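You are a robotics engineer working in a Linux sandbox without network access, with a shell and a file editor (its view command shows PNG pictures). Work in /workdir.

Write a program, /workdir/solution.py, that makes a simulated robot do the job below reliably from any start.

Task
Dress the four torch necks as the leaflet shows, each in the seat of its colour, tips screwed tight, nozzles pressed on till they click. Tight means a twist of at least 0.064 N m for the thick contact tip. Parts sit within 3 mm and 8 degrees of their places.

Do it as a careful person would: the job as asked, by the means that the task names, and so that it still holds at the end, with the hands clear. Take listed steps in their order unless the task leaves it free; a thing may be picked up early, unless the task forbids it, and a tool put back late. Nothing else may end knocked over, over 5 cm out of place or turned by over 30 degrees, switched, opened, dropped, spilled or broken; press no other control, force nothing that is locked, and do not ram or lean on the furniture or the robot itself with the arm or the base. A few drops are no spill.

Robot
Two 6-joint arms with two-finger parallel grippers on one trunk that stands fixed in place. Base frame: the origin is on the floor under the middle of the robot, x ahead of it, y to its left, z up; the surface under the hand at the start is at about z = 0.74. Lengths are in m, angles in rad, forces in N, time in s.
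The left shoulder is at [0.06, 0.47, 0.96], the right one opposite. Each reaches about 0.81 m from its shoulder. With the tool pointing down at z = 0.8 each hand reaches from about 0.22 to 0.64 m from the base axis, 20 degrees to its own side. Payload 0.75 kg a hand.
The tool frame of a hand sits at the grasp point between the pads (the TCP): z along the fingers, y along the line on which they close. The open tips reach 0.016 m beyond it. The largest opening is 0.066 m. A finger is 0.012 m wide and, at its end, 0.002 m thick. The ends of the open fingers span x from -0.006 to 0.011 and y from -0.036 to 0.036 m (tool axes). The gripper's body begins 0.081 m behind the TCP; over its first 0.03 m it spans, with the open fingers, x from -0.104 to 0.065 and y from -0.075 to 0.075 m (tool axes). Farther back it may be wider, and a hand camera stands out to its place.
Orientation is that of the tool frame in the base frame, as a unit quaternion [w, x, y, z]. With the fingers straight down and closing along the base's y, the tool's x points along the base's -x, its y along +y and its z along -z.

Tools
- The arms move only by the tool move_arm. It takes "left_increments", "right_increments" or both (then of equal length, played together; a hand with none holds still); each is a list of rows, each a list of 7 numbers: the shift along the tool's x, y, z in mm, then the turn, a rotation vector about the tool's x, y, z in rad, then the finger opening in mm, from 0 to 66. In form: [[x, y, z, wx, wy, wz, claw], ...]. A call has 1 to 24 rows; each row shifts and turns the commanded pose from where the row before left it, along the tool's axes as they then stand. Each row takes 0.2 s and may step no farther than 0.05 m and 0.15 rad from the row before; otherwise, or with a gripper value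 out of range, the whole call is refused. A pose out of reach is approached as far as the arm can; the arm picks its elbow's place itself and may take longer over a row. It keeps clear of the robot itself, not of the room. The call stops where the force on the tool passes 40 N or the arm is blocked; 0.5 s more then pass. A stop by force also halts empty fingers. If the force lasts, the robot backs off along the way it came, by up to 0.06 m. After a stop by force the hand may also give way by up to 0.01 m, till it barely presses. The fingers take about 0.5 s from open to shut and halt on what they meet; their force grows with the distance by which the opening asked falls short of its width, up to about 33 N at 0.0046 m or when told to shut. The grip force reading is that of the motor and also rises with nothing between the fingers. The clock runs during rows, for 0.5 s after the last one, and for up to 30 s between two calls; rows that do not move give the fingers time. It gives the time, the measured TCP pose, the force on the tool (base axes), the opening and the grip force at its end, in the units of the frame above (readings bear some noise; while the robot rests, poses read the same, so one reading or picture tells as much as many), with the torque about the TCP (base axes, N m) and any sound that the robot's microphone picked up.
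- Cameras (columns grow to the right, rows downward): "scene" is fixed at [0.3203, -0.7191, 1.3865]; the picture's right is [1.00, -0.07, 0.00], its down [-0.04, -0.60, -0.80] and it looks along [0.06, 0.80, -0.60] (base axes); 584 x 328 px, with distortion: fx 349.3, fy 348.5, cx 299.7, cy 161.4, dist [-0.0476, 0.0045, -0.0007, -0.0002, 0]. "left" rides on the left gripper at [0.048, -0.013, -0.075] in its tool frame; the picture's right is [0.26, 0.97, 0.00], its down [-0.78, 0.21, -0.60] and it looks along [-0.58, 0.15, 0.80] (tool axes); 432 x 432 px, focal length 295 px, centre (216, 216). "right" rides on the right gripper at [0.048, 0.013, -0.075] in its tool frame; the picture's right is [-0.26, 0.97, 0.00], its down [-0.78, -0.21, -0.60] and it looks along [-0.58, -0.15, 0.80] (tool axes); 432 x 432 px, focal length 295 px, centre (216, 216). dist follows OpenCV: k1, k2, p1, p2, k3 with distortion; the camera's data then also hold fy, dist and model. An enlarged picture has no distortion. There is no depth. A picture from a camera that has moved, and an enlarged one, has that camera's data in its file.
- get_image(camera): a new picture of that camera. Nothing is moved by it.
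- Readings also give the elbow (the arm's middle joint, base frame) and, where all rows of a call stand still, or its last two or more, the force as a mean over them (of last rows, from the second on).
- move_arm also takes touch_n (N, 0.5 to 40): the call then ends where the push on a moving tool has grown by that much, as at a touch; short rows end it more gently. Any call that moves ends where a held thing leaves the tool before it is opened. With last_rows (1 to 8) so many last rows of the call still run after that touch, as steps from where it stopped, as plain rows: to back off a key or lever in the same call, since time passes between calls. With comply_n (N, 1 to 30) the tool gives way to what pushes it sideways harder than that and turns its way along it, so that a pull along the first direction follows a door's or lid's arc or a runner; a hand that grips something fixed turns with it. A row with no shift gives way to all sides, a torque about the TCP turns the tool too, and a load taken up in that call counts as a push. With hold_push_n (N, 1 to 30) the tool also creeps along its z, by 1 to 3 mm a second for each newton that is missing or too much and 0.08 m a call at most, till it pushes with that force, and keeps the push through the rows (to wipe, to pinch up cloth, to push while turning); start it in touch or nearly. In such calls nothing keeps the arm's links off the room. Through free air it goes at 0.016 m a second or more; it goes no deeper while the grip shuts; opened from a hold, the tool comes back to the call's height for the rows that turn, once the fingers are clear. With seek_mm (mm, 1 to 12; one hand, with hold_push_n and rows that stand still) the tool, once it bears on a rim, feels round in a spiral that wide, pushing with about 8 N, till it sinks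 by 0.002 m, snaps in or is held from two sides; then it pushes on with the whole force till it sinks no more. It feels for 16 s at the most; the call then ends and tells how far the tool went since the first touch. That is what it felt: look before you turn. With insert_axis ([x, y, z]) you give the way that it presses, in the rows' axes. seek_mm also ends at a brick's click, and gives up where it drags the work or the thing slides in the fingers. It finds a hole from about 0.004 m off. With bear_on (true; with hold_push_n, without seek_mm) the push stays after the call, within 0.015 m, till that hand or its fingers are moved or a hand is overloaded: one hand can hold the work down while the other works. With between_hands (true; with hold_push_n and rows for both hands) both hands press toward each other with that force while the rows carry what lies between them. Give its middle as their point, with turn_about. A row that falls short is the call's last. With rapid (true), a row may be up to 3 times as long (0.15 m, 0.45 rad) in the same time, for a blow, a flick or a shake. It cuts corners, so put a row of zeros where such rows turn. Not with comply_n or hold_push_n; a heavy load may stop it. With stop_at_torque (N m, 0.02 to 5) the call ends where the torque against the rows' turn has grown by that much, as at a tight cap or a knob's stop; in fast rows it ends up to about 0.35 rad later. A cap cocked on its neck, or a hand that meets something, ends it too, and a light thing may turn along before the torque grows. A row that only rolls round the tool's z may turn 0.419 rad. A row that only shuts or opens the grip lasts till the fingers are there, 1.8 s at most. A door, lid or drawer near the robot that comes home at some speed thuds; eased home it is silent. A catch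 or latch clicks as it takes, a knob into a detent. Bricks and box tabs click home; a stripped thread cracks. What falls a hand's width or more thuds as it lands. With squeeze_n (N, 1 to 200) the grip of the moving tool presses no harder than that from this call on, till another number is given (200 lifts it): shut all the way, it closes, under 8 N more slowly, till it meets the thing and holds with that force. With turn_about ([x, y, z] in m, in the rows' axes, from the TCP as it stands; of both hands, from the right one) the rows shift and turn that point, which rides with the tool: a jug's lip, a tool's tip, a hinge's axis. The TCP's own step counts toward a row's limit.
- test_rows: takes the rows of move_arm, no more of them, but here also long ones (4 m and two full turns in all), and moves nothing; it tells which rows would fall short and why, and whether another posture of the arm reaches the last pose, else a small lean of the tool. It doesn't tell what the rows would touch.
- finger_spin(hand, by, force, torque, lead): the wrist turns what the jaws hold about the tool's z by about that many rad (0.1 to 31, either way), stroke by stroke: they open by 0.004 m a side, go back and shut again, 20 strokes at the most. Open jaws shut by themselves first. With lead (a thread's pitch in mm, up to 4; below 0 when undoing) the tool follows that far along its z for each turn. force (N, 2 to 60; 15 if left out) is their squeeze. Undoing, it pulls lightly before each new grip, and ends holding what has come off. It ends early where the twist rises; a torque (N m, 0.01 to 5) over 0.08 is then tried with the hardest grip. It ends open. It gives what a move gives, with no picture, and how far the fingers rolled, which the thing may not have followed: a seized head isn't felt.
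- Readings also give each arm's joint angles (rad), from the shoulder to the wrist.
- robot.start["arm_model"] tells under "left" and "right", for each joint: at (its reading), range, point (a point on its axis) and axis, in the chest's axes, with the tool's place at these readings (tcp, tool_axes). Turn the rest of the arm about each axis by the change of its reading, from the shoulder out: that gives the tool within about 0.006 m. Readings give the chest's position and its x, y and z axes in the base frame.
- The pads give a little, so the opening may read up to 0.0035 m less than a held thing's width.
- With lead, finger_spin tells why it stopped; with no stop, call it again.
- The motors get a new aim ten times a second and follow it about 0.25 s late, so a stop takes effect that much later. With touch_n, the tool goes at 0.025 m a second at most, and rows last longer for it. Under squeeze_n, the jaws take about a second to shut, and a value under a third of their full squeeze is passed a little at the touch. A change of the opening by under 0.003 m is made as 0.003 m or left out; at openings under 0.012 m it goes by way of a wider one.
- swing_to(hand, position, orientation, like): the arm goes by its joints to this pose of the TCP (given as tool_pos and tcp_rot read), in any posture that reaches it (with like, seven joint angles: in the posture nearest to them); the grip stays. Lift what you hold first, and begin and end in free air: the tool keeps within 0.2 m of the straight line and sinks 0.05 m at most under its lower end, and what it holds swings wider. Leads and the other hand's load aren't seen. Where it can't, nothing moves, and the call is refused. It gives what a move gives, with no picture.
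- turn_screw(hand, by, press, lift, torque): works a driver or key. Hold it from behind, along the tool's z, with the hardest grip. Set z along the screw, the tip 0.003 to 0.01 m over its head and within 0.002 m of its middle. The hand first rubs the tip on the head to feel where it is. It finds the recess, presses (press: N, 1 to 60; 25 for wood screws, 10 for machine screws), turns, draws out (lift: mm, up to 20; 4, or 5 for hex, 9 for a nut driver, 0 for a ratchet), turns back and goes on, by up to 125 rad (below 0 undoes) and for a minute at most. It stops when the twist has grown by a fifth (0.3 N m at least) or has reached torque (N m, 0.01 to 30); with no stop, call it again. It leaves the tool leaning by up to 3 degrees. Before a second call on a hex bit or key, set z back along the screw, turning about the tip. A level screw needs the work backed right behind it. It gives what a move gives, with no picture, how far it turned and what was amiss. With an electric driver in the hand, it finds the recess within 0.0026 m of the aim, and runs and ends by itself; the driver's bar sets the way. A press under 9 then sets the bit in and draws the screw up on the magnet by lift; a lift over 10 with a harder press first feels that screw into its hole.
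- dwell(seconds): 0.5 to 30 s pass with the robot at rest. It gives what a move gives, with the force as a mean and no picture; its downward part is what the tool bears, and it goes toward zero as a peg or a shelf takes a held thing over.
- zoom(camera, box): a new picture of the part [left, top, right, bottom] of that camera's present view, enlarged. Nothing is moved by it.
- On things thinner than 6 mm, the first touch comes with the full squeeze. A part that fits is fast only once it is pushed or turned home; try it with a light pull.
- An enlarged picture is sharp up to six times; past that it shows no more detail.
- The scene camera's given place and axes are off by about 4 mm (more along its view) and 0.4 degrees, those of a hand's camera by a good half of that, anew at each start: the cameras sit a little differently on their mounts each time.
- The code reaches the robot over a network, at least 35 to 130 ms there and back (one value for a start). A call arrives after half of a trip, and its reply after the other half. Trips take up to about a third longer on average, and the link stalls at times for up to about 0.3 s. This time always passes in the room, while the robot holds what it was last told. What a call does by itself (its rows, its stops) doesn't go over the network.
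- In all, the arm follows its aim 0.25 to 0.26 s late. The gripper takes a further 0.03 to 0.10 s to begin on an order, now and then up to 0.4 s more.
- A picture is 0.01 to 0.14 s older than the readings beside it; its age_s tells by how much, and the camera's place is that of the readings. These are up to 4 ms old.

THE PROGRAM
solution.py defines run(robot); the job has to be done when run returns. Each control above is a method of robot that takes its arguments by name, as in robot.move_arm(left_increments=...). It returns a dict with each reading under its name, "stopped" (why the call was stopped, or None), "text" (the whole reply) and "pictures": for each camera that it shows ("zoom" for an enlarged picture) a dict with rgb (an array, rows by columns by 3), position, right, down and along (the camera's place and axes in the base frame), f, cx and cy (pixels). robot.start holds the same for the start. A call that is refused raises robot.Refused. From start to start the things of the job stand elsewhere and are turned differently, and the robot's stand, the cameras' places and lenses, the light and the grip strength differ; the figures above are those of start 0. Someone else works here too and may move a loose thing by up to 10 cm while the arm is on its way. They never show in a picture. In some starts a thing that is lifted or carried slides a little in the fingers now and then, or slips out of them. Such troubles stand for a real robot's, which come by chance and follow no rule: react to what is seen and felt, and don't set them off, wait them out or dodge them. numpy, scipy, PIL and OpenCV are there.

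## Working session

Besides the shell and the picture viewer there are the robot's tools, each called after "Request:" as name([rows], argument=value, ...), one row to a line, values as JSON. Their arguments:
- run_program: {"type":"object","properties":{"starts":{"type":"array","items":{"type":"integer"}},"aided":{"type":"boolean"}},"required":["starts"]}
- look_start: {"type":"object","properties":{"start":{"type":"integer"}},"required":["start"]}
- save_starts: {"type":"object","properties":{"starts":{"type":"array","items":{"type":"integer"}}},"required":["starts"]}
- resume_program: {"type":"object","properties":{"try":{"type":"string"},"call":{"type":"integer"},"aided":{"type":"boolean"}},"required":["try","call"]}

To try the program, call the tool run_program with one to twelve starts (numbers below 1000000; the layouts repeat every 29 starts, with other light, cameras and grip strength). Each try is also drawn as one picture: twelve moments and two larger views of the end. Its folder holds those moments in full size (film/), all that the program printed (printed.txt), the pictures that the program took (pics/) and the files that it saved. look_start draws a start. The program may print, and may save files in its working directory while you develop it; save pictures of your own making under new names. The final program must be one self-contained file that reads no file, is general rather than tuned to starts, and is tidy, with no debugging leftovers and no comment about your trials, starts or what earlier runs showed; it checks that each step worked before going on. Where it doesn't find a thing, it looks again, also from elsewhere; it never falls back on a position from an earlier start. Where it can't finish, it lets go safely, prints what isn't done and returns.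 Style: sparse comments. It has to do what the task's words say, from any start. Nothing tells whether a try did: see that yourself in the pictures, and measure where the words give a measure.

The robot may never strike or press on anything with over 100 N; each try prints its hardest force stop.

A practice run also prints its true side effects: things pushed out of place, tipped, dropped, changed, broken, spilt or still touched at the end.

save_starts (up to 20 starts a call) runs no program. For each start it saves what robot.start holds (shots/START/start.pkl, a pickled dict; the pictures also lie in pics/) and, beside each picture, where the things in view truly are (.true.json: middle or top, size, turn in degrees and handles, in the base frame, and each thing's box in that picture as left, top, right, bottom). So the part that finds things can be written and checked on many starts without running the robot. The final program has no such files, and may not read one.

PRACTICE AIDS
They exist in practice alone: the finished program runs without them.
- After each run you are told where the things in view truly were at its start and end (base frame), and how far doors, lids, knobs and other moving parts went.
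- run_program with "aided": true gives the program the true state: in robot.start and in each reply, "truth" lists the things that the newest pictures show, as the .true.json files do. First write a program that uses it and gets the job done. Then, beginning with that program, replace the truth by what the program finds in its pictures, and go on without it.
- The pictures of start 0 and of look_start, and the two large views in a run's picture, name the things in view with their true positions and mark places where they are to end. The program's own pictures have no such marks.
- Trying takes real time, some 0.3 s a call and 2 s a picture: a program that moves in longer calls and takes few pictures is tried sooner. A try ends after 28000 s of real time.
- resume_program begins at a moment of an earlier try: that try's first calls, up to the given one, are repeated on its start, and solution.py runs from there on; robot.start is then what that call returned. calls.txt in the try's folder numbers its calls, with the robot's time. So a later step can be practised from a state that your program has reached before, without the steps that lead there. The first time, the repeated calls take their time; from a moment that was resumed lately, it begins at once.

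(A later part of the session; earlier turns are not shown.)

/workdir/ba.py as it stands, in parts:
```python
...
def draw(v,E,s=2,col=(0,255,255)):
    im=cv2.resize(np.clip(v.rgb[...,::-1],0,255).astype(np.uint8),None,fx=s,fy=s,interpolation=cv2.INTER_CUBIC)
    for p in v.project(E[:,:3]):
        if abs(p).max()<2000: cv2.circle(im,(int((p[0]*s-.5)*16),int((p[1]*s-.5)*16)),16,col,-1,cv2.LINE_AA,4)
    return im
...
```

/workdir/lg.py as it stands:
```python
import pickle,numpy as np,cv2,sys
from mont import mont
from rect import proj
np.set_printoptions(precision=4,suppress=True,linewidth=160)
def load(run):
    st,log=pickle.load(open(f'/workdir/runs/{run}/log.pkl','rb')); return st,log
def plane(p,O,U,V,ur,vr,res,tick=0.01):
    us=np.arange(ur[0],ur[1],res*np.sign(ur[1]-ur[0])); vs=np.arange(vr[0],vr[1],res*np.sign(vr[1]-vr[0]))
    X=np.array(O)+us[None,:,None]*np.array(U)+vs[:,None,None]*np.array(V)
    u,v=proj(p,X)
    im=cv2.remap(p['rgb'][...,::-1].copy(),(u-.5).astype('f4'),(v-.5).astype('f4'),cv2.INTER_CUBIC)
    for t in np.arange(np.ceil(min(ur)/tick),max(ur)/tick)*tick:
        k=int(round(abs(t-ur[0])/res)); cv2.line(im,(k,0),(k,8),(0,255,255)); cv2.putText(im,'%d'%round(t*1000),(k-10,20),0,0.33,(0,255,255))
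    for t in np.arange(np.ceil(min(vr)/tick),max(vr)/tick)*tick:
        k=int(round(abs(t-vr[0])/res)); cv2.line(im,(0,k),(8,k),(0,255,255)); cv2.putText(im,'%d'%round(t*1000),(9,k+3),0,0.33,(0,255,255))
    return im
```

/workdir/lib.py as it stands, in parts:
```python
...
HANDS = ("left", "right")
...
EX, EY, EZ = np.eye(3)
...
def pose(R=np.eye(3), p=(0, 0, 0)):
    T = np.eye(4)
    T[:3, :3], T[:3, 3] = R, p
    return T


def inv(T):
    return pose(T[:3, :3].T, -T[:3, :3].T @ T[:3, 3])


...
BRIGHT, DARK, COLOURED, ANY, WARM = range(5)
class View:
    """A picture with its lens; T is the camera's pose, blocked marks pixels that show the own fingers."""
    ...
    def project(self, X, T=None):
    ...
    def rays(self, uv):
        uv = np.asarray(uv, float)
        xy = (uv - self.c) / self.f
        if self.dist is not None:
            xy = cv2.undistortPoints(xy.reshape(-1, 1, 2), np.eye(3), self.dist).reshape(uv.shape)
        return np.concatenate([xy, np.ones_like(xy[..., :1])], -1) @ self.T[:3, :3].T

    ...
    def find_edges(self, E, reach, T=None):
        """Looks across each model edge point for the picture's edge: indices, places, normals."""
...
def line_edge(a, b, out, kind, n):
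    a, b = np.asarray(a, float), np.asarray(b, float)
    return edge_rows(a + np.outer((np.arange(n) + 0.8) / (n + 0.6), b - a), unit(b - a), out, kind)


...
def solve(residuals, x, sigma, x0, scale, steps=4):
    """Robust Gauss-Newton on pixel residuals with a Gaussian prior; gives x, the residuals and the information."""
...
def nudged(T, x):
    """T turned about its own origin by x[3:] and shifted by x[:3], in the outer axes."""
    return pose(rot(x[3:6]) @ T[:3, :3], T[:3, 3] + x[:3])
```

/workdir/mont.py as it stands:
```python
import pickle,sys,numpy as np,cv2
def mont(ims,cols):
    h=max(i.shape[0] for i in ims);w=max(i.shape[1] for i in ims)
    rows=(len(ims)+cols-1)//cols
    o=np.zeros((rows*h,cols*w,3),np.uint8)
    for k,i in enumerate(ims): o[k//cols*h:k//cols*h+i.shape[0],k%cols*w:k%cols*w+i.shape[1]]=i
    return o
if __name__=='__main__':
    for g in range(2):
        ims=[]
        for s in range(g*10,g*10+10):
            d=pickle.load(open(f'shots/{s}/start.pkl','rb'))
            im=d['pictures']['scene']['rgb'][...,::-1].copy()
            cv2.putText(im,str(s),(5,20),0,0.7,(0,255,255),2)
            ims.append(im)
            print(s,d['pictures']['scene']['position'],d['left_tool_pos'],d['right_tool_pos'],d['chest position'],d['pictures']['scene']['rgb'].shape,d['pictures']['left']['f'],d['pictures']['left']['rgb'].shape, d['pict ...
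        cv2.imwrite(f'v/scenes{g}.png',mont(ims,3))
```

View /workdir/v/a.png

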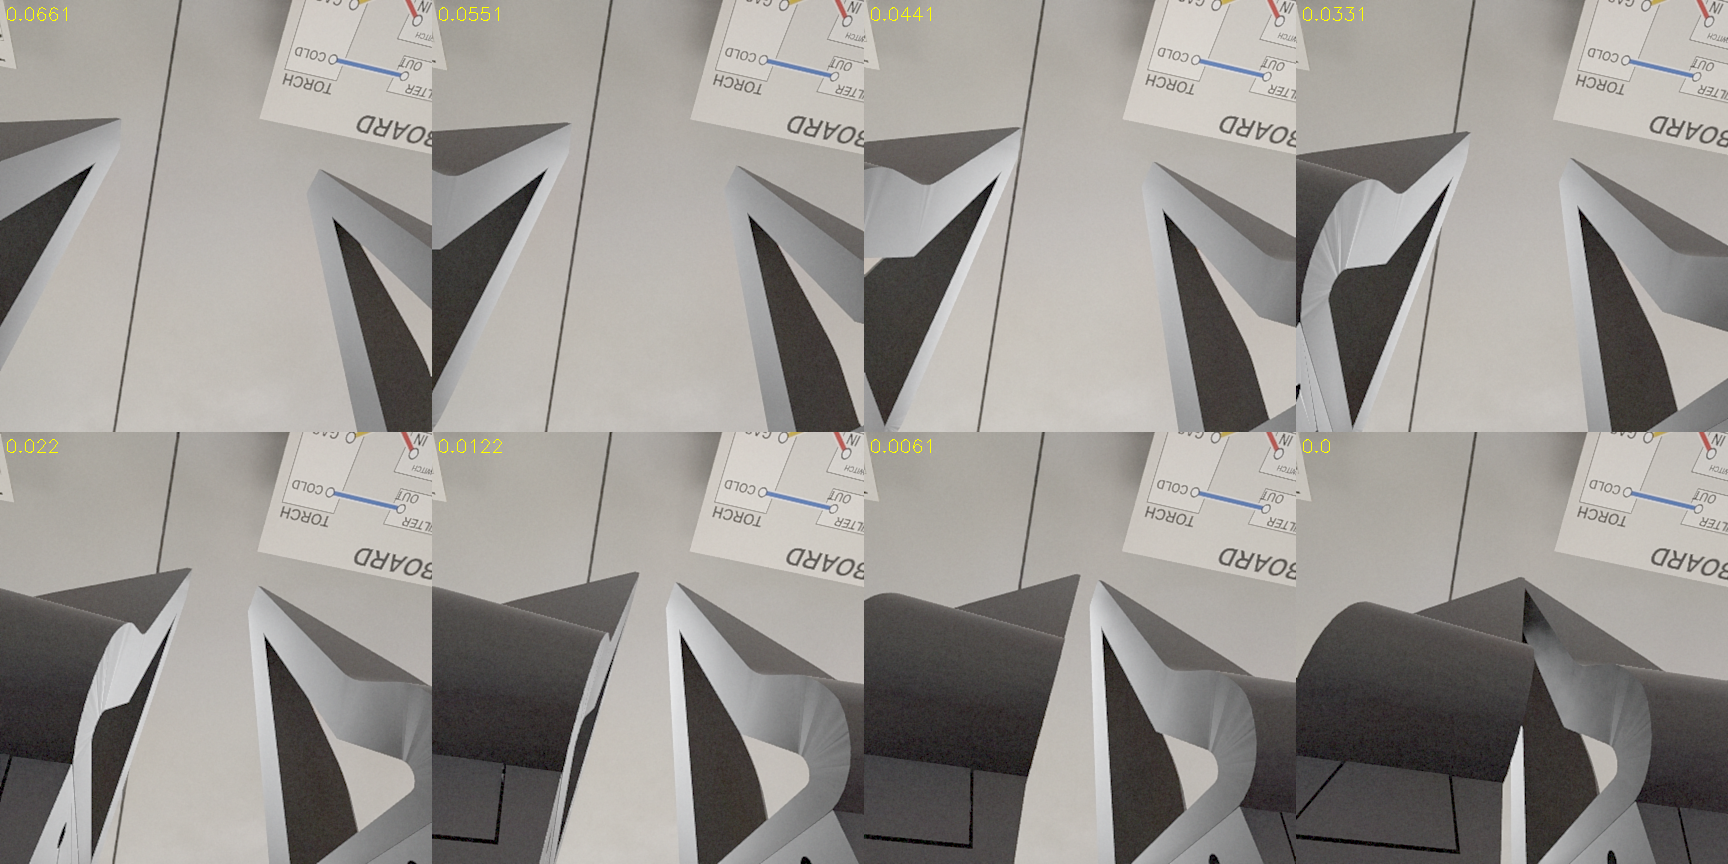

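```bash
cd /workdir; cat > fing.py <<'E'
from lg import *
from lib import *
from ba import draw
F0=dict(zt=.0145,xa=.0105,xb=.001,y0=.0003,xc=-.011,yc=.006,ox=.0105,oy=.002,px=.018,py=.018,wx=.006,wz=-.007,wy=.002,vx=-.003,vy=.006)
def fm(F,op):
    E=[]
    for s in (-1,1):
        P=lambda x,y,z:np.array([x,s*(op/2+y),z])
        E.append(line_edge(P(F['xa'],F['y0'],F['zt']),P(F['xb'],F['y0'],F['zt']),(0,-s,1),DARK,8))
        E.append(line_edge(P(F['xb'],F['y0'],F['zt']),P(F['xc'],F['yc'],-0.04),(-1,-s,0),DARK,24))
        E.append(line_edge(P(F['ox'],F['oy'],0.014),P(F['px'],F['py'],-0.02),(1,s*.3,0.5),DARK,18))
    return np.vstack(E)
def mk(pic,l,h):
    T=pose(Rotation.from_quat(l[h+'_tcp_rot'],scalar_first=True).as_matrix(),l[h+'_tool_pos'])
    v=View(pic); v.T=inv(T)@v.given; v.op=l[h+'_opening']; return v
if __name__=='__main__':
  cams=[]
  for s in range(20):
    st=pickle.load(open(f'shots/{s}/start.pkl','rb'))
    for h in HANDS:
        V=[mk(st['pictures'][h],st,h)]
        if s in(0,2):
            _,log=load('008_start%d'%s)
            V+=[mk(r['pictures'][h],l,h) for n,k,r,l in log if n=='get_image' and k['camera']==h and l[h+'_opening']>0.03]
        cams.append([h,s,V,V[0].T.copy(),np.zeros(6)])
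  F=dict(F0);K=[k for k in F if k[0] not in 'wv']; sg=np.array([.0015]*3+[.003]*3)
  for it,reach in enumerate((14,12,8,6,4,3,2,2)):
    H=np.eye(len(K))/0.01**2;gr=np.zeros(len(K));allr=[]
    for c in cams:
        M=[(v,*v.find_edges(fm(F,v.op),reach,nudged(c[3],c[4]))) for v in c[2]]
        res=lambda F,x:np.concatenate([((v.project(fm(F,v.op)[i,:3],nudged(c[3],x))-uv)*n).sum(1) for v,i,uv,n in M])
        sc=max(.5,reach/3)
        c[4],r,_=solve(lambda x:res(F,x),c[4],sg,0,sc,2); allr.append(np.median(abs(r)))
        Jg=np.column_stack([(res({**F,k:F[k]+1e-6},c[4])-r)/1e-6 for k in K]);Jp=np.column_stack([(res(F,c[4]+1e-6*e)-r)/1e-6 for e in np.eye(6)])
        w=1/(1+(r/sc)**2)**2/sc**2
        A=Jp.T@(Jp*w[:,None])+np.diag(sg**-2);B=Jg.T@(Jp*w[:,None]);S=B@np.linalg.inv(A)
        H+=Jg.T@(Jg*w[:,None])-S@B.T;gr+=Jg.T@(w*r)-S@(Jp.T@(w*r)+c[4]/sg**2)
    for k,x in zip(K,-np.linalg.solve(H,gr)):F[k]+=x
    print(it,np.median(allr),np.max(allr))
  print({k:round(float(F[k])*1000,2) for k in K})
  for h in HANDS:
    X=np.array([c[4] for c in cams if c[0]==h]);print(h,X.mean(0)*1000,X.std(0)*1000)
    X=np.array([nudged(c[3],c[4])[:3,3] for c in cams if c[0]==h]);print(' true pos',X.mean(0)*1000,X.std(0)*1000)
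    X=np.array([c[3][:3,3] for c in cams if c[0]==h]);print(' given pos',X.mean(0)*1000,X.std(0)*1000)
  for c in cams:
    if c[1] in (0,2,9): print(c[0],c[1],c[4]*1000)
  ims=[]
  for c,k in ((cams[0],0),(cams[0],4),(cams[5],0),(cams[5],4)):
    v=c[2][k];v.T=nudged(c[3],c[4]);ims.append(draw(v,fm(F,v.op),1))
  cv2.imwrite('v/a.png',mont(ims,4))
E
python3 fing.py
```

```text
0 3.5239459357938046 9.164244598250418
1 1.7803217870340706 6.1692403785642576
2 1.2036372707163858 3.129907103100923
3 0.6108428425066189 2.7817562272325906
4 0.3457885791194539 2.3464778253815686
5 0.24072189985144687 1.8601830921709748
6 0.1749298508340838 1.5074375221673737
7 0.1668360525521994 1.365911323870027
{'zt': 16.21, 'xa': 22.76, 'xb': -3.02, 'y0': -0.21, 'xc': -8.26, 'yc': 3.84, 'ox': 8.81, 'oy': 3.48, 'px': 15.86, 'py': 17.55}
left [-0.1169 -0.1005  0.0086  0.189  -0.2162 -0.9439] [1.192  0.7343 1.4728 0.9323 1.185  1.6617]
 true pos [ 47.4084 -12.832  -74.7988] [1.2332 0.9252 1.4679]
 given pos [ 47.5253 -12.7314 -74.8074] [0.4778 0.442  0.1548]
right [ 0.1362  0.3803 -0.1123 -0.1466  0.2759  0.66  ] [1.4391 0.9835 1.3572 1.6571 1.1988 2.3389]
 true pos [ 47.5843  12.896  -74.1329] [1.4501 1.1703 1.37  ]
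 given pos [ 47.4481  12.5158 -74.0206] [0.5131 0.3895 0.2544]
left 0 [-2.0879  0.2145  1.6811 -1.9336 -2.8316 -0.3323]
right 0 [-0.3628  0.0184  0.9145 -0.0021 -0.1948  3.9518]
left 2 [ 1.2271  1.1355  1.5661  1.0982  0.5823 -4.4256]
right 2 [ 0.3823 -0.1251 -2.1209  5.3     2.0037 -0.2703]
left 9 [ 0.5229 -0.499  -0.0524 -0.2093  0.3952  1.2789]
right 9 [ 0.225  -0.8857  1.4713 -1.3574  1.5581  3.8312]
```

View /workdir/v/a.png

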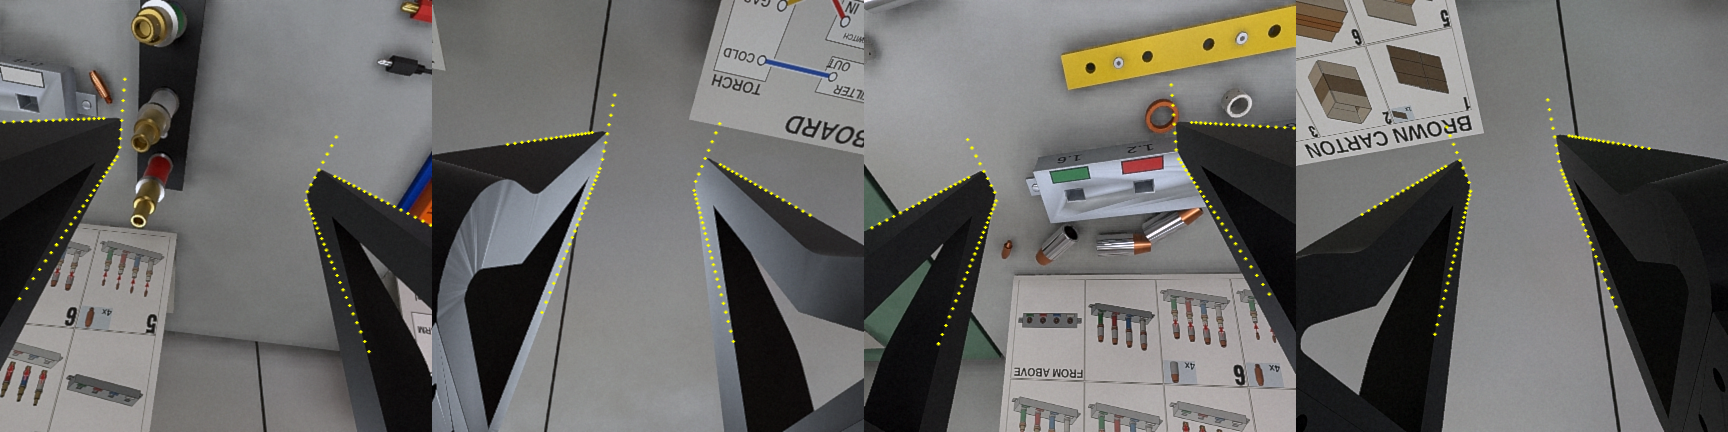

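```bash
cd /workdir; python3 - <<'E'
from fing import *
st,log=load('007_start0')
v=mk(st['pictures']['left'],st,'left'); v.T=nudged(v.T,np.array([-2.1,0,1.2,0,-3,0])/1000)
def tri(a,b):
    da=v.rays(np.array(a,float));db=v.rays(np.array(b,float))*[1,-1,1];o=v.T[:3,3];ob=o*[1,-1,1]
    t=np.linalg.lstsq(np.column_stack([da,-db]),ob-o,rcond=None)[0]; return ((o+t[0]*da)*1000).round(1),((ob+t[1]*db)*1000).round(1)
print(tri((121,119),(319.5,169.5)),tri((119.5,148),(307,193)),tri((96,162),(332,216)))
def line(a,b,zs):
    o=v.T[:3,3];ob=o*[1,-1,1]
    na=np.cross(*v.rays(np.array(a,float)));nb=np.cross(*(v.rays(np.array(b,float))*[1,-1,1]))
    return [(np.linalg.solve([na,nb,EZ],[na@o,nb@ob,z])*1000).round(1) for z in zs]
print(line([(119.5,148),(0,371)],[(307,193),(357.5,432)],[.015,-.04]))
print(line([(121,119),(0,217)],[(319.5,169.5),(432,249)],[.015,-.03]))
print(line([(118,118),(0,122)],[(321,170),(432,225)],[.015,-.02]))
E
```

```text
(array([  7.3, -34.3,  19.2]), array([  7.2, -34.3,  19.2])) (array([ -2.4, -33.9,  18.6]), array([ -2.5, -33.9,  18.5])) (array([  1.2, -35.8,   0.3]), array([  1.1, -35.8,   0.3]))
[array([ -3.9, -34.3,  15. ]), array([-23.2, -39.4, -40. ])]
[array([  8.2, -33.9,  15. ]), array([ 20.3, -29. , -30. ])]
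[array([  7.5, -39.5,  15. ]), array([ 15.9, -50.4, -20. ])]
```

```bash
cd /workdir; ls; ls src runs; wc -l src/*.py *.py
```

```text
ba.pkl
ba.py
cal.py
cal2.py
e1.py
e2.py
e3.py
e4.py
e5.py
fing.py
lg.py
lib.py
m.py
mont.py
pics
plot.py
rect.py
runs
shots
solution.py
src
start0
v
runs:
002_start1
003_start0
004_start0
005_start0
006_start0
006_start3
007_start0
007_start2
007_start9
008_start0
008_start2

src:
dev.py
kin.py
view.py
   43 src/dev.py
  107 src/kin.py
  180 src/view.py
   98 ba.py
   26 cal.py
   45 cal2.py
   25 e1.py
   27 e2.py
   22 e3.py
   45 e4.py
   21 e5.py
   50 fing.py
   16 lg.py
  287 lib.py
    7 m.py
   17 mont.py
   18 plot.py
   24 rect.py
  171 solution.py
 1229 total
```

```bash
cd /workdir; cat src/kin.py src/view.py src/dev.py
```

```text
import numpy as np
import cv2
from scipy.spatial.transform import Rotation
from scipy.optimize import least_squares

HANDS = ("left", "right")
SIGN = {"left": np.array([-1, 1, 1, -1, 1, -1.0]), "right": np.ones(6)}
SHOULDER = {"left": np.array([0.06, 0.47, 0.96]), "right": np.array([0.06, -0.47, 0.96])}
Q_LOW = np.array([-3.05, -1.81, 0.04, -3.05, -1.83, -3.05])
Q_HIGH = np.array([3.05, 1.22, 3.10, 3.05, 2.19, 3.05])
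ELBOW_X, UPPER, FORE, HAND = 0.0595, 0.3, 0.3, 0.1998
EX, EY, EZ = np.eye(3)


def unit(v):
    return np.asarray(v, float) / np.linalg.norm(v)


def rot(v):
    return cv2.Rodrigues(np.asarray(v, float))[0]


def rotvec(R):
    return Rotation.from_matrix(R).as_rotvec()


def ry(a):
    c, s = np.cos(a), np.sin(a)
    return np.array([[c, 0, s], [0, 1, 0], [-s, 0, c]])


def rz(a):
    c, s = np.cos(a), np.sin(a)
    return np.array([[c, -s, 0], [s, c, 0], [0, 0, 1]])


def wrap(a, period=2 * np.pi):
    return (a + period / 2) % period - period / 2


def pose(R=np.eye(3), p=(0, 0, 0)):
    T = np.eye(4)
    T[:3, :3], T[:3, 3] = R, p
    return T


def inv(T):
    return pose(T[:3, :3].T, -T[:3, :3].T @ T[:3, 3])


def apply(T, X):
    return np.asarray(X) @ T[:3, :3].T + T[:3, 3]


def shifted(T, d):
    return pose(T[:3, :3], T[:3, 3] + d)


def chain(hand, q):
    """Frames after each joint, then the tool frame."""
    R, p, out = rz(q[0]), SHOULDER[hand], []
    out.append((R, p))
    R = R @ ry(q[1])
    out.append((R, p))
    p = p + R @ (ELBOW_X, 0, UPPER)
    R = R @ ry(q[2])
    out.append((R, p))
    p = p + R[:, 2] * FORE
    R = R @ rz(q[3])
    out.append((R, p))
    R = R @ ry(q[4])
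    out.append((R, p))
    R = R @ rz(q[5])
    out.append((R, p))
    out.append((R, p + R[:, 2] * HAND))
    return out


def fk(hand, q):
    return pose(*chain(hand, q)[-1])


def ik_all(hand, T, slack=0.004):
    w = T[:3, 3] - T[:3, 2] * HAND - SHOULDER[hand]
    a = np.hypot(ELBOW_X, UPPER)
    d = np.linalg.norm(w)
    if not 0.12 < d < a + FORE - slack:
        return []
    bend = np.pi - np.arccos((a * a + FORE ** 2 - d * d) / (2 * a * FORE))
    lean = np.arctan2(ELBOW_X, UPPER)
    q0 = np.arctan2(w[1], w[0])
    q1 = np.arctan2(np.hypot(w[0], w[1]), w[2]) - np.arctan2(FORE * np.sin(bend), a + FORE * np.cos(bend)) - lean
    q2 = bend + lean
    W = (rz(q0) @ ry(q1 + q2)).T @ T[:3, :3]
    q3, q4, q5 = np.arctan2(W[1, 2], W[0, 2]), np.arccos(np.clip(W[2, 2], -1, 1)), np.arctan2(W[2, 1], -W[2, 0])
    both = (np.array([q0, q1, q2, q3, q4, q5]), np.array([q0, q1, q2, wrap(q3 + np.pi), -q4, wrap(q5 + np.pi)]))
    return [q for q in both if np.all(q > Q_LOW) and np.all(q < Q_HIGH)]


def ik(hand, T, near, slack=0.004):
    qs = ik_all(hand, T, slack)
    return min(qs, key=lambda q: np.abs(q - near).sum()) if qs else None


def aim(azimuth, tilt, roll=0.0):
    """Tool axes: fingers down, leaned by tilt toward the azimuth, then rolled about their own length."""
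    return rz(azimuth) @ ry(np.pi - tilt) @ rz(roll)


BRIGHT, DARK, COLOURED, ANY, WARM = range(5)


class View:
    """A picture with its lens; T is the camera's pose, blocked marks pixels that show the own fingers."""

    def __init__(self, pic, T=None, gain=None):
        raw = np.asarray(pic["rgb"], np.float32)
        self.gain = self.grey_gain(raw) if gain is None else gain
        self.rgb = raw * self.gain
        self.h, self.w = raw.shape[:2]
        self.f = np.array([pic["f"], pic.get("fy", pic["f"])], float)
        self.c = np.array([pic["cx"], pic["cy"]], float)
        self.dist = np.asarray(pic["dist"], float) if pic.get("dist") is not None else None
        axes = np.column_stack([pic["right"], pic["down"], pic["along"]])
        self.given = pose(Rotation.from_matrix(axes).as_matrix(), pic["position"])
        self.T = self.given if T is None else T
        self.blocked = np.zeros((self.h, self.w), np.uint8)
        r, g, b = np.moveaxis(self.rgb, -1, 0)
        self.grey = (r + g + b) / 3
        self.chroma = self.rgb.max(-1) - self.rgb.min(-1)
        self.warm = r - b

    @staticmethod
    def grey_gain(raw):
        px = raw[::3, ::3].reshape(-1, 3)
        px = px[(px.min(1) > 70) & (px.max(1) < 245) & (np.ptp(px, axis=1) < 0.25 * px.max(1))]
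        if len(px) < 200:
            return np.ones(3, np.float32)
        return (1 / np.median(px / px.mean(1, keepdims=True), axis=0)).astype(np.float32)

    def project(self, X, T=None):
        T = self.T if T is None else T
        P = (np.asarray(X, float) - T[:3, 3]) @ T[:3, :3]
        xy = P[..., :2] / np.maximum(P[..., 2:], 1e-3)
        if self.dist is not None:
            k1, k2, p1, p2, k3 = self.dist
            x, y = np.clip(xy[..., 0], -2, 2), np.clip(xy[..., 1], -2, 2)
            r2 = x * x + y * y
            g = 1 + r2 * (k1 + r2 * (k2 + r2 * k3))
            xy = np.stack([x * g + 2 * p1 * x * y + p2 * (r2 + 2 * x * x),
                           y * g + p1 * (r2 + 2 * y * y) + 2 * p2 * x * y], -1)
        return xy * self.f + self.c

    def rays(self, uv):
        uv = np.asarray(uv, float)
        xy = (uv - self.c) / self.f
        if self.dist is not None:
            xy = cv2.undistortPoints(xy.reshape(-1, 1, 2), np.eye(3), self.dist).reshape(uv.shape)
        return np.concatenate([xy, np.ones_like(xy[..., :1])], -1) @ self.T[:3, :3].T

    def on_plane(self, uv, z):
        d = self.rays(uv)
        return self.T[:3, 3] + d * (z - self.T[2, 3]) / np.minimum(d[..., 2:], -1e-3)

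    def depth(self, X):
        return (np.asarray(X) - self.T[:3, 3]) @ self.T[:3, 2]

    def sample(self, img, uv, border=cv2.BORDER_REPLICATE):
        m = np.clip(uv - 0.5, -1e4, 1e4).astype(np.float32).reshape(len(uv), -1, 2)
        out = cv2.remap(img, m, None, cv2.INTER_LINEAR, borderMode=border)
        return out.reshape(uv.shape[:-1] + img.shape[2:])

    def free(self, uv, margin=2):
        u, v = uv[..., 0], uv[..., 1]
        inside = (u > margin) & (v > margin) & (u < self.w - margin) & (v < self.h - margin)
        return inside & (self.blocked[np.clip(v, 0, self.h - 1).astype(int), np.clip(u, 0, self.w - 1).astype(int)] == 0)

    def find_edges(self, E, reach, T=None):
        """Looks across each model edge point for the picture's edge: indices, places, normals."""
        X, tangent, out, kind = E[:, :3], E[:, 3:6], E[:, 6:9], E[:, 9]
        uv = self.project(X, T)
        along = self.project(X + 1e-4 * tangent, T) - uv
        along /= np.linalg.norm(along, axis=1, keepdims=True) + 1e-12
        normal = np.column_stack([along[:, 1], -along[:, 0]])
        normal *= np.where(((self.project(X + 1e-4 * out, T) - uv) * normal).sum(1) < 0, -1, 1)[:, None]
        idx = np.flatnonzero(self.free(uv))
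        if not len(idx):
            return idx, np.zeros((0, 2)), np.zeros((0, 2))
        uv, along, normal, kind = uv[idx], along[idx], normal[idx], kind[idx, None]
        s = np.arange(-np.ceil(reach) - 2.5, np.ceil(reach) + 2.6, 0.5)
        grid = (uv[:, None, None] + s[None, :, None, None] * normal[:, None, None]
                + np.array([-1.2, 0, 1.2])[None, None, :, None] * along[:, None, None])
        p = self.sample(self.rgb, grid).mean(2)
        p = np.concatenate([p, np.ptp(p, axis=2, keepdims=True)], 2)
        g = (p[:, :-4] + p[:, 1:-3] - p[:, 3:-1] - p[:, 4:]) / 3
        s = s[2:-2]
        lum = g[..., :3].mean(2)
        g = np.select([kind == BRIGHT, kind == DARK, kind == COLOURED, kind == WARM],
                      [lum, -lum, g[..., 3], g[..., 0] - g[..., 2]], np.sqrt((g[..., :3] ** 2).mean(2)))
        peak = (g[:, 1:-1] >= g[:, :-2]) & (g[:, 1:-1] > g[:, 2:])
        score = peak * np.sqrt(np.maximum(g[:, 1:-1], 0)) * np.exp(-0.5 * (s[1:-1] / reach) ** 2)
        k = score.argmax(1) + 1
        rows = np.arange(len(k))
        a, b, c = g[rows, k - 1], g[rows, k], g[rows, k + 1]
        found = uv + (s[k] + 0.25 * (a - c) / np.minimum(a - 2 * b + c, -1e-6))[:, None] * normal
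        ok = (score.max(1) > 0) & (b > 3.5) & self.free(found)
        return idx[ok], found[ok], normal[ok]


def edge_rows(X, tangent, out, kind):
    E = np.empty((len(X), 10))
    E[:, :3], E[:, 3:6], E[:, 6:9], E[:, 9] = X, tangent, out, kind
    return E


def moved(T, E):
    R = T[:3, :3].T
    return np.column_stack([apply(T, E[:, :3]), E[:, 3:6] @ R, E[:, 6:9] @ R, E[:, 9]])


def line_edge(a, b, out, kind, n):
    a, b = np.asarray(a, float), np.asarray(b, float)
    return edge_rows(a + np.outer((np.arange(n) + 0.8) / (n + 0.6), b - a), unit(b - a), out, kind)


def circle_edge(centre, r, kind, n, way=1):
    a = (np.arange(n) + 0.5) * 2 * np.pi / n
    e = np.column_stack([np.cos(a), np.sin(a), 0 * a])
    return edge_rows(centre + r * e, np.cross(EZ, e), way * e, kind)


def rect_edge(centre, hx, hy, kind, nx, ny):
    c = np.asarray(centre, float)
    return np.vstack([line_edge(c + (s * hx, -hy, 0), c + (s * hx, hy, 0), s * EX, kind, ny) for s in (-1, 1)]
                     + [line_edge(c + (-hx, s * hy, 0), c + (hx, s * hy, 0), s * EY, kind, nx) for s in (-1, 1)])


def box_outline(lo, hi, eye, kind, counts, foot=True):
    """The outline of an axis-parallel box as seen from eye."""
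    ends, out = np.array([lo, hi], float), []
    facing = np.array([eye < ends[0], eye > ends[1]])
    for k in range(3):
        i, j = (k + 1) % 3, (k + 2) % 3
        for si in (0, 1):
            for sj in (0, 1):
                if facing[si, i] != facing[sj, j]:
                    a, b, n = np.zeros(3), np.zeros(3), np.zeros(3)
                    a[[i, j, k]] = ends[si, i], ends[sj, j], ends[0, k]
                    b[[i, j, k]] = ends[si, i], ends[sj, j], ends[1, k]
                    n[[i, j]] = 2 * si - 1, 2 * sj - 1
                    if foot or n[2] >= 0:
                        out.append(line_edge(a, b, n, kind, counts[k]))
    return np.vstack(out) if out else np.zeros((0, 10))


def behind_box(X, eye, lo, hi):
    d = X - eye
    d = np.where(np.abs(d) < 1e-9, 1e-9, d)
    t = np.sort(np.stack([(np.add(lo, 5e-4) - eye) / d, (np.subtract(hi, 5e-4) - eye) / d]), axis=0)
    return np.maximum(t[0].max(-1), 0) < np.minimum(t[1].min(-1), 1)


def behind_post(X, eye, xy, r, z0, z1):
    d = X - eye
    dz = np.where(np.abs(d[..., 2]) < 1e-9, 1e-9, d[..., 2])
    ta, tb = (z0 - eye[2]) / dz, (z1 - eye[2]) / dz
    lo, hi = np.maximum(np.minimum(ta, tb), 0), np.minimum(np.maximum(ta, tb), 1)
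    e = np.asarray(xy) - eye[:2]
    t = np.clip(d[..., :2] @ e / np.maximum((d[..., :2] ** 2).sum(-1), 1e-12), lo, np.maximum(lo, hi))
    return (lo < hi) & (np.linalg.norm(t[..., None] * d[..., :2] - e, axis=-1) < r)


def solve(residuals, x, sigma, x0, scale, steps=4):
    """Robust Gauss-Newton on pixel residuals with a Gaussian prior; gives x, the residuals and the information."""
    x, sigma = np.array(x, float), np.asarray(sigma, float)
    for _ in range(steps):
        r = residuals(x)
        J = np.column_stack([(residuals(x + 1e-6 * e) - r) / 1e-6 for e in np.eye(len(x))])
        w = 1 / (1 + (r / scale) ** 2) ** 2 / scale ** 2
        H = J.T @ (J * w[:, None])
        x -= np.linalg.solve(H + np.diag(sigma ** -2), J.T @ (w * r) + (x - x0) / sigma ** 2)
    return x, residuals(x), H


def nudged(T, x):
    """T turned about its own origin by x[3:] and shifted by x[:3], in the outer axes."""
    return pose(rot(x[3:6]) @ T[:3, :3], T[:3, 3] + x[:3])
import pickle, time
np.set_printoptions(precision=4, suppress=True, linewidth=160)
class Dev:
    def __init__(s, robot):
        s.r = robot; s.log = []; s.last = robot.start; s.cmd = {h: s.read(h) for h in HANDS}; s.claw={h:s.last[h+'_opening']*1000 for h in HANDS}
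        s.claw={h:min(66,v) for h,v in s.claw.items()}
    def read(s, h):
        return pose(Rotation.from_quat(s.last[h + '_tcp_rot'], scalar_first=True).as_matrix(), s.last[h + '_tool_pos'])
    def q(s, h):
        return np.delete(s.last[h + '_joint angles'], 2) * SIGN[h]
    def call(s, name, **k):
        r = getattr(s.r, name)(**k)
        if 'clock' in r: s.last = r
        s.log.append((name, k, {a: b for a, b in r.items()}, {a:b for a,b in s.last.items() if a not in('pictures','truth','text')}))
        return r
    def rows(s, h, Ts, claw=None, **k):
        if claw is not None: s.claw[h]=claw
        rows=[]; c=s.cmd[h]
        for T in Ts:
            D=inv(c)@T; rows.append([*(D[:3,3]*1000).tolist(),*rotvec(D[:3,:3]).tolist(),float(s.claw[h])]); c=T
        for i in range(0,len(rows),24):
            r=s.call('move_arm',**{h+'_increments':rows[i:i+24]},**k)
            if r['stopped']: print('STOP',r['stopped']); break
        s.cmd[h]=c
        return r
    def goto(s,h,T,claw=None,extra=1,step=0.04,**k):
        q0=ik(h,s.cmd[h],s.q(h),0); q0=s.q(h) if q0 is None else q0
        q1=ik(h,T,q0); assert q1 is not None,(h,T)
        n=1
        while True:
            Ts=[s.cmd[h]]+[fk(h,q0+(q1-q0)*i/n) for i in range(1,n)]+[T]
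            if all(np.linalg.norm(a[:3,3]-b[:3,3])<step and np.linalg.norm(rotvec(a[:3,:3].T@b[:3,:3]))<0.14 for a,b in zip(Ts,Ts[1:])): break
            n+=1
        return s.rows(h,Ts[1:]+[T]*extra,claw,**k)
    def line(s,h,T,claw=None,extra=1,step=0.02,**k):
        A=s.cmd[h]; w=rotvec(T[:3,:3]@A[:3,:3].T); d=T[:3,3]-A[:3,3]
        n=int(max(np.linalg.norm(d)/step,np.linalg.norm(w)/0.14))+1
        return s.rows(h,[pose(rot(w*i/n)@A[:3,:3],A[:3,3]+d*i/n) for i in range(1,n+1)]+[T]*extra,claw,**k)
    def rep(s,h,tag=''):
        T=s.read(h); C=s.cmd[h]; qc=ik(h,C,s.q(h),0)
        print(tag,h,'t',s.last['clock'],'pos',T[:3,3],'err mm',(T[:3,3]-C[:3,3])*1000,'deg',np.degrees(rotvec(T[:3,:3]@C[:3,:3].T)).round(2),'dq',None if qc is None else np.degrees(s.q(h)-qc).round(2),'F',s.last[h+'_ft_force'],'op',s.last[h+'_opening'],s.last[h+'_grip_force'])
    def save(s):
        pickle.dump((s.r.start,s.log),open('log.pkl','wb'))
```

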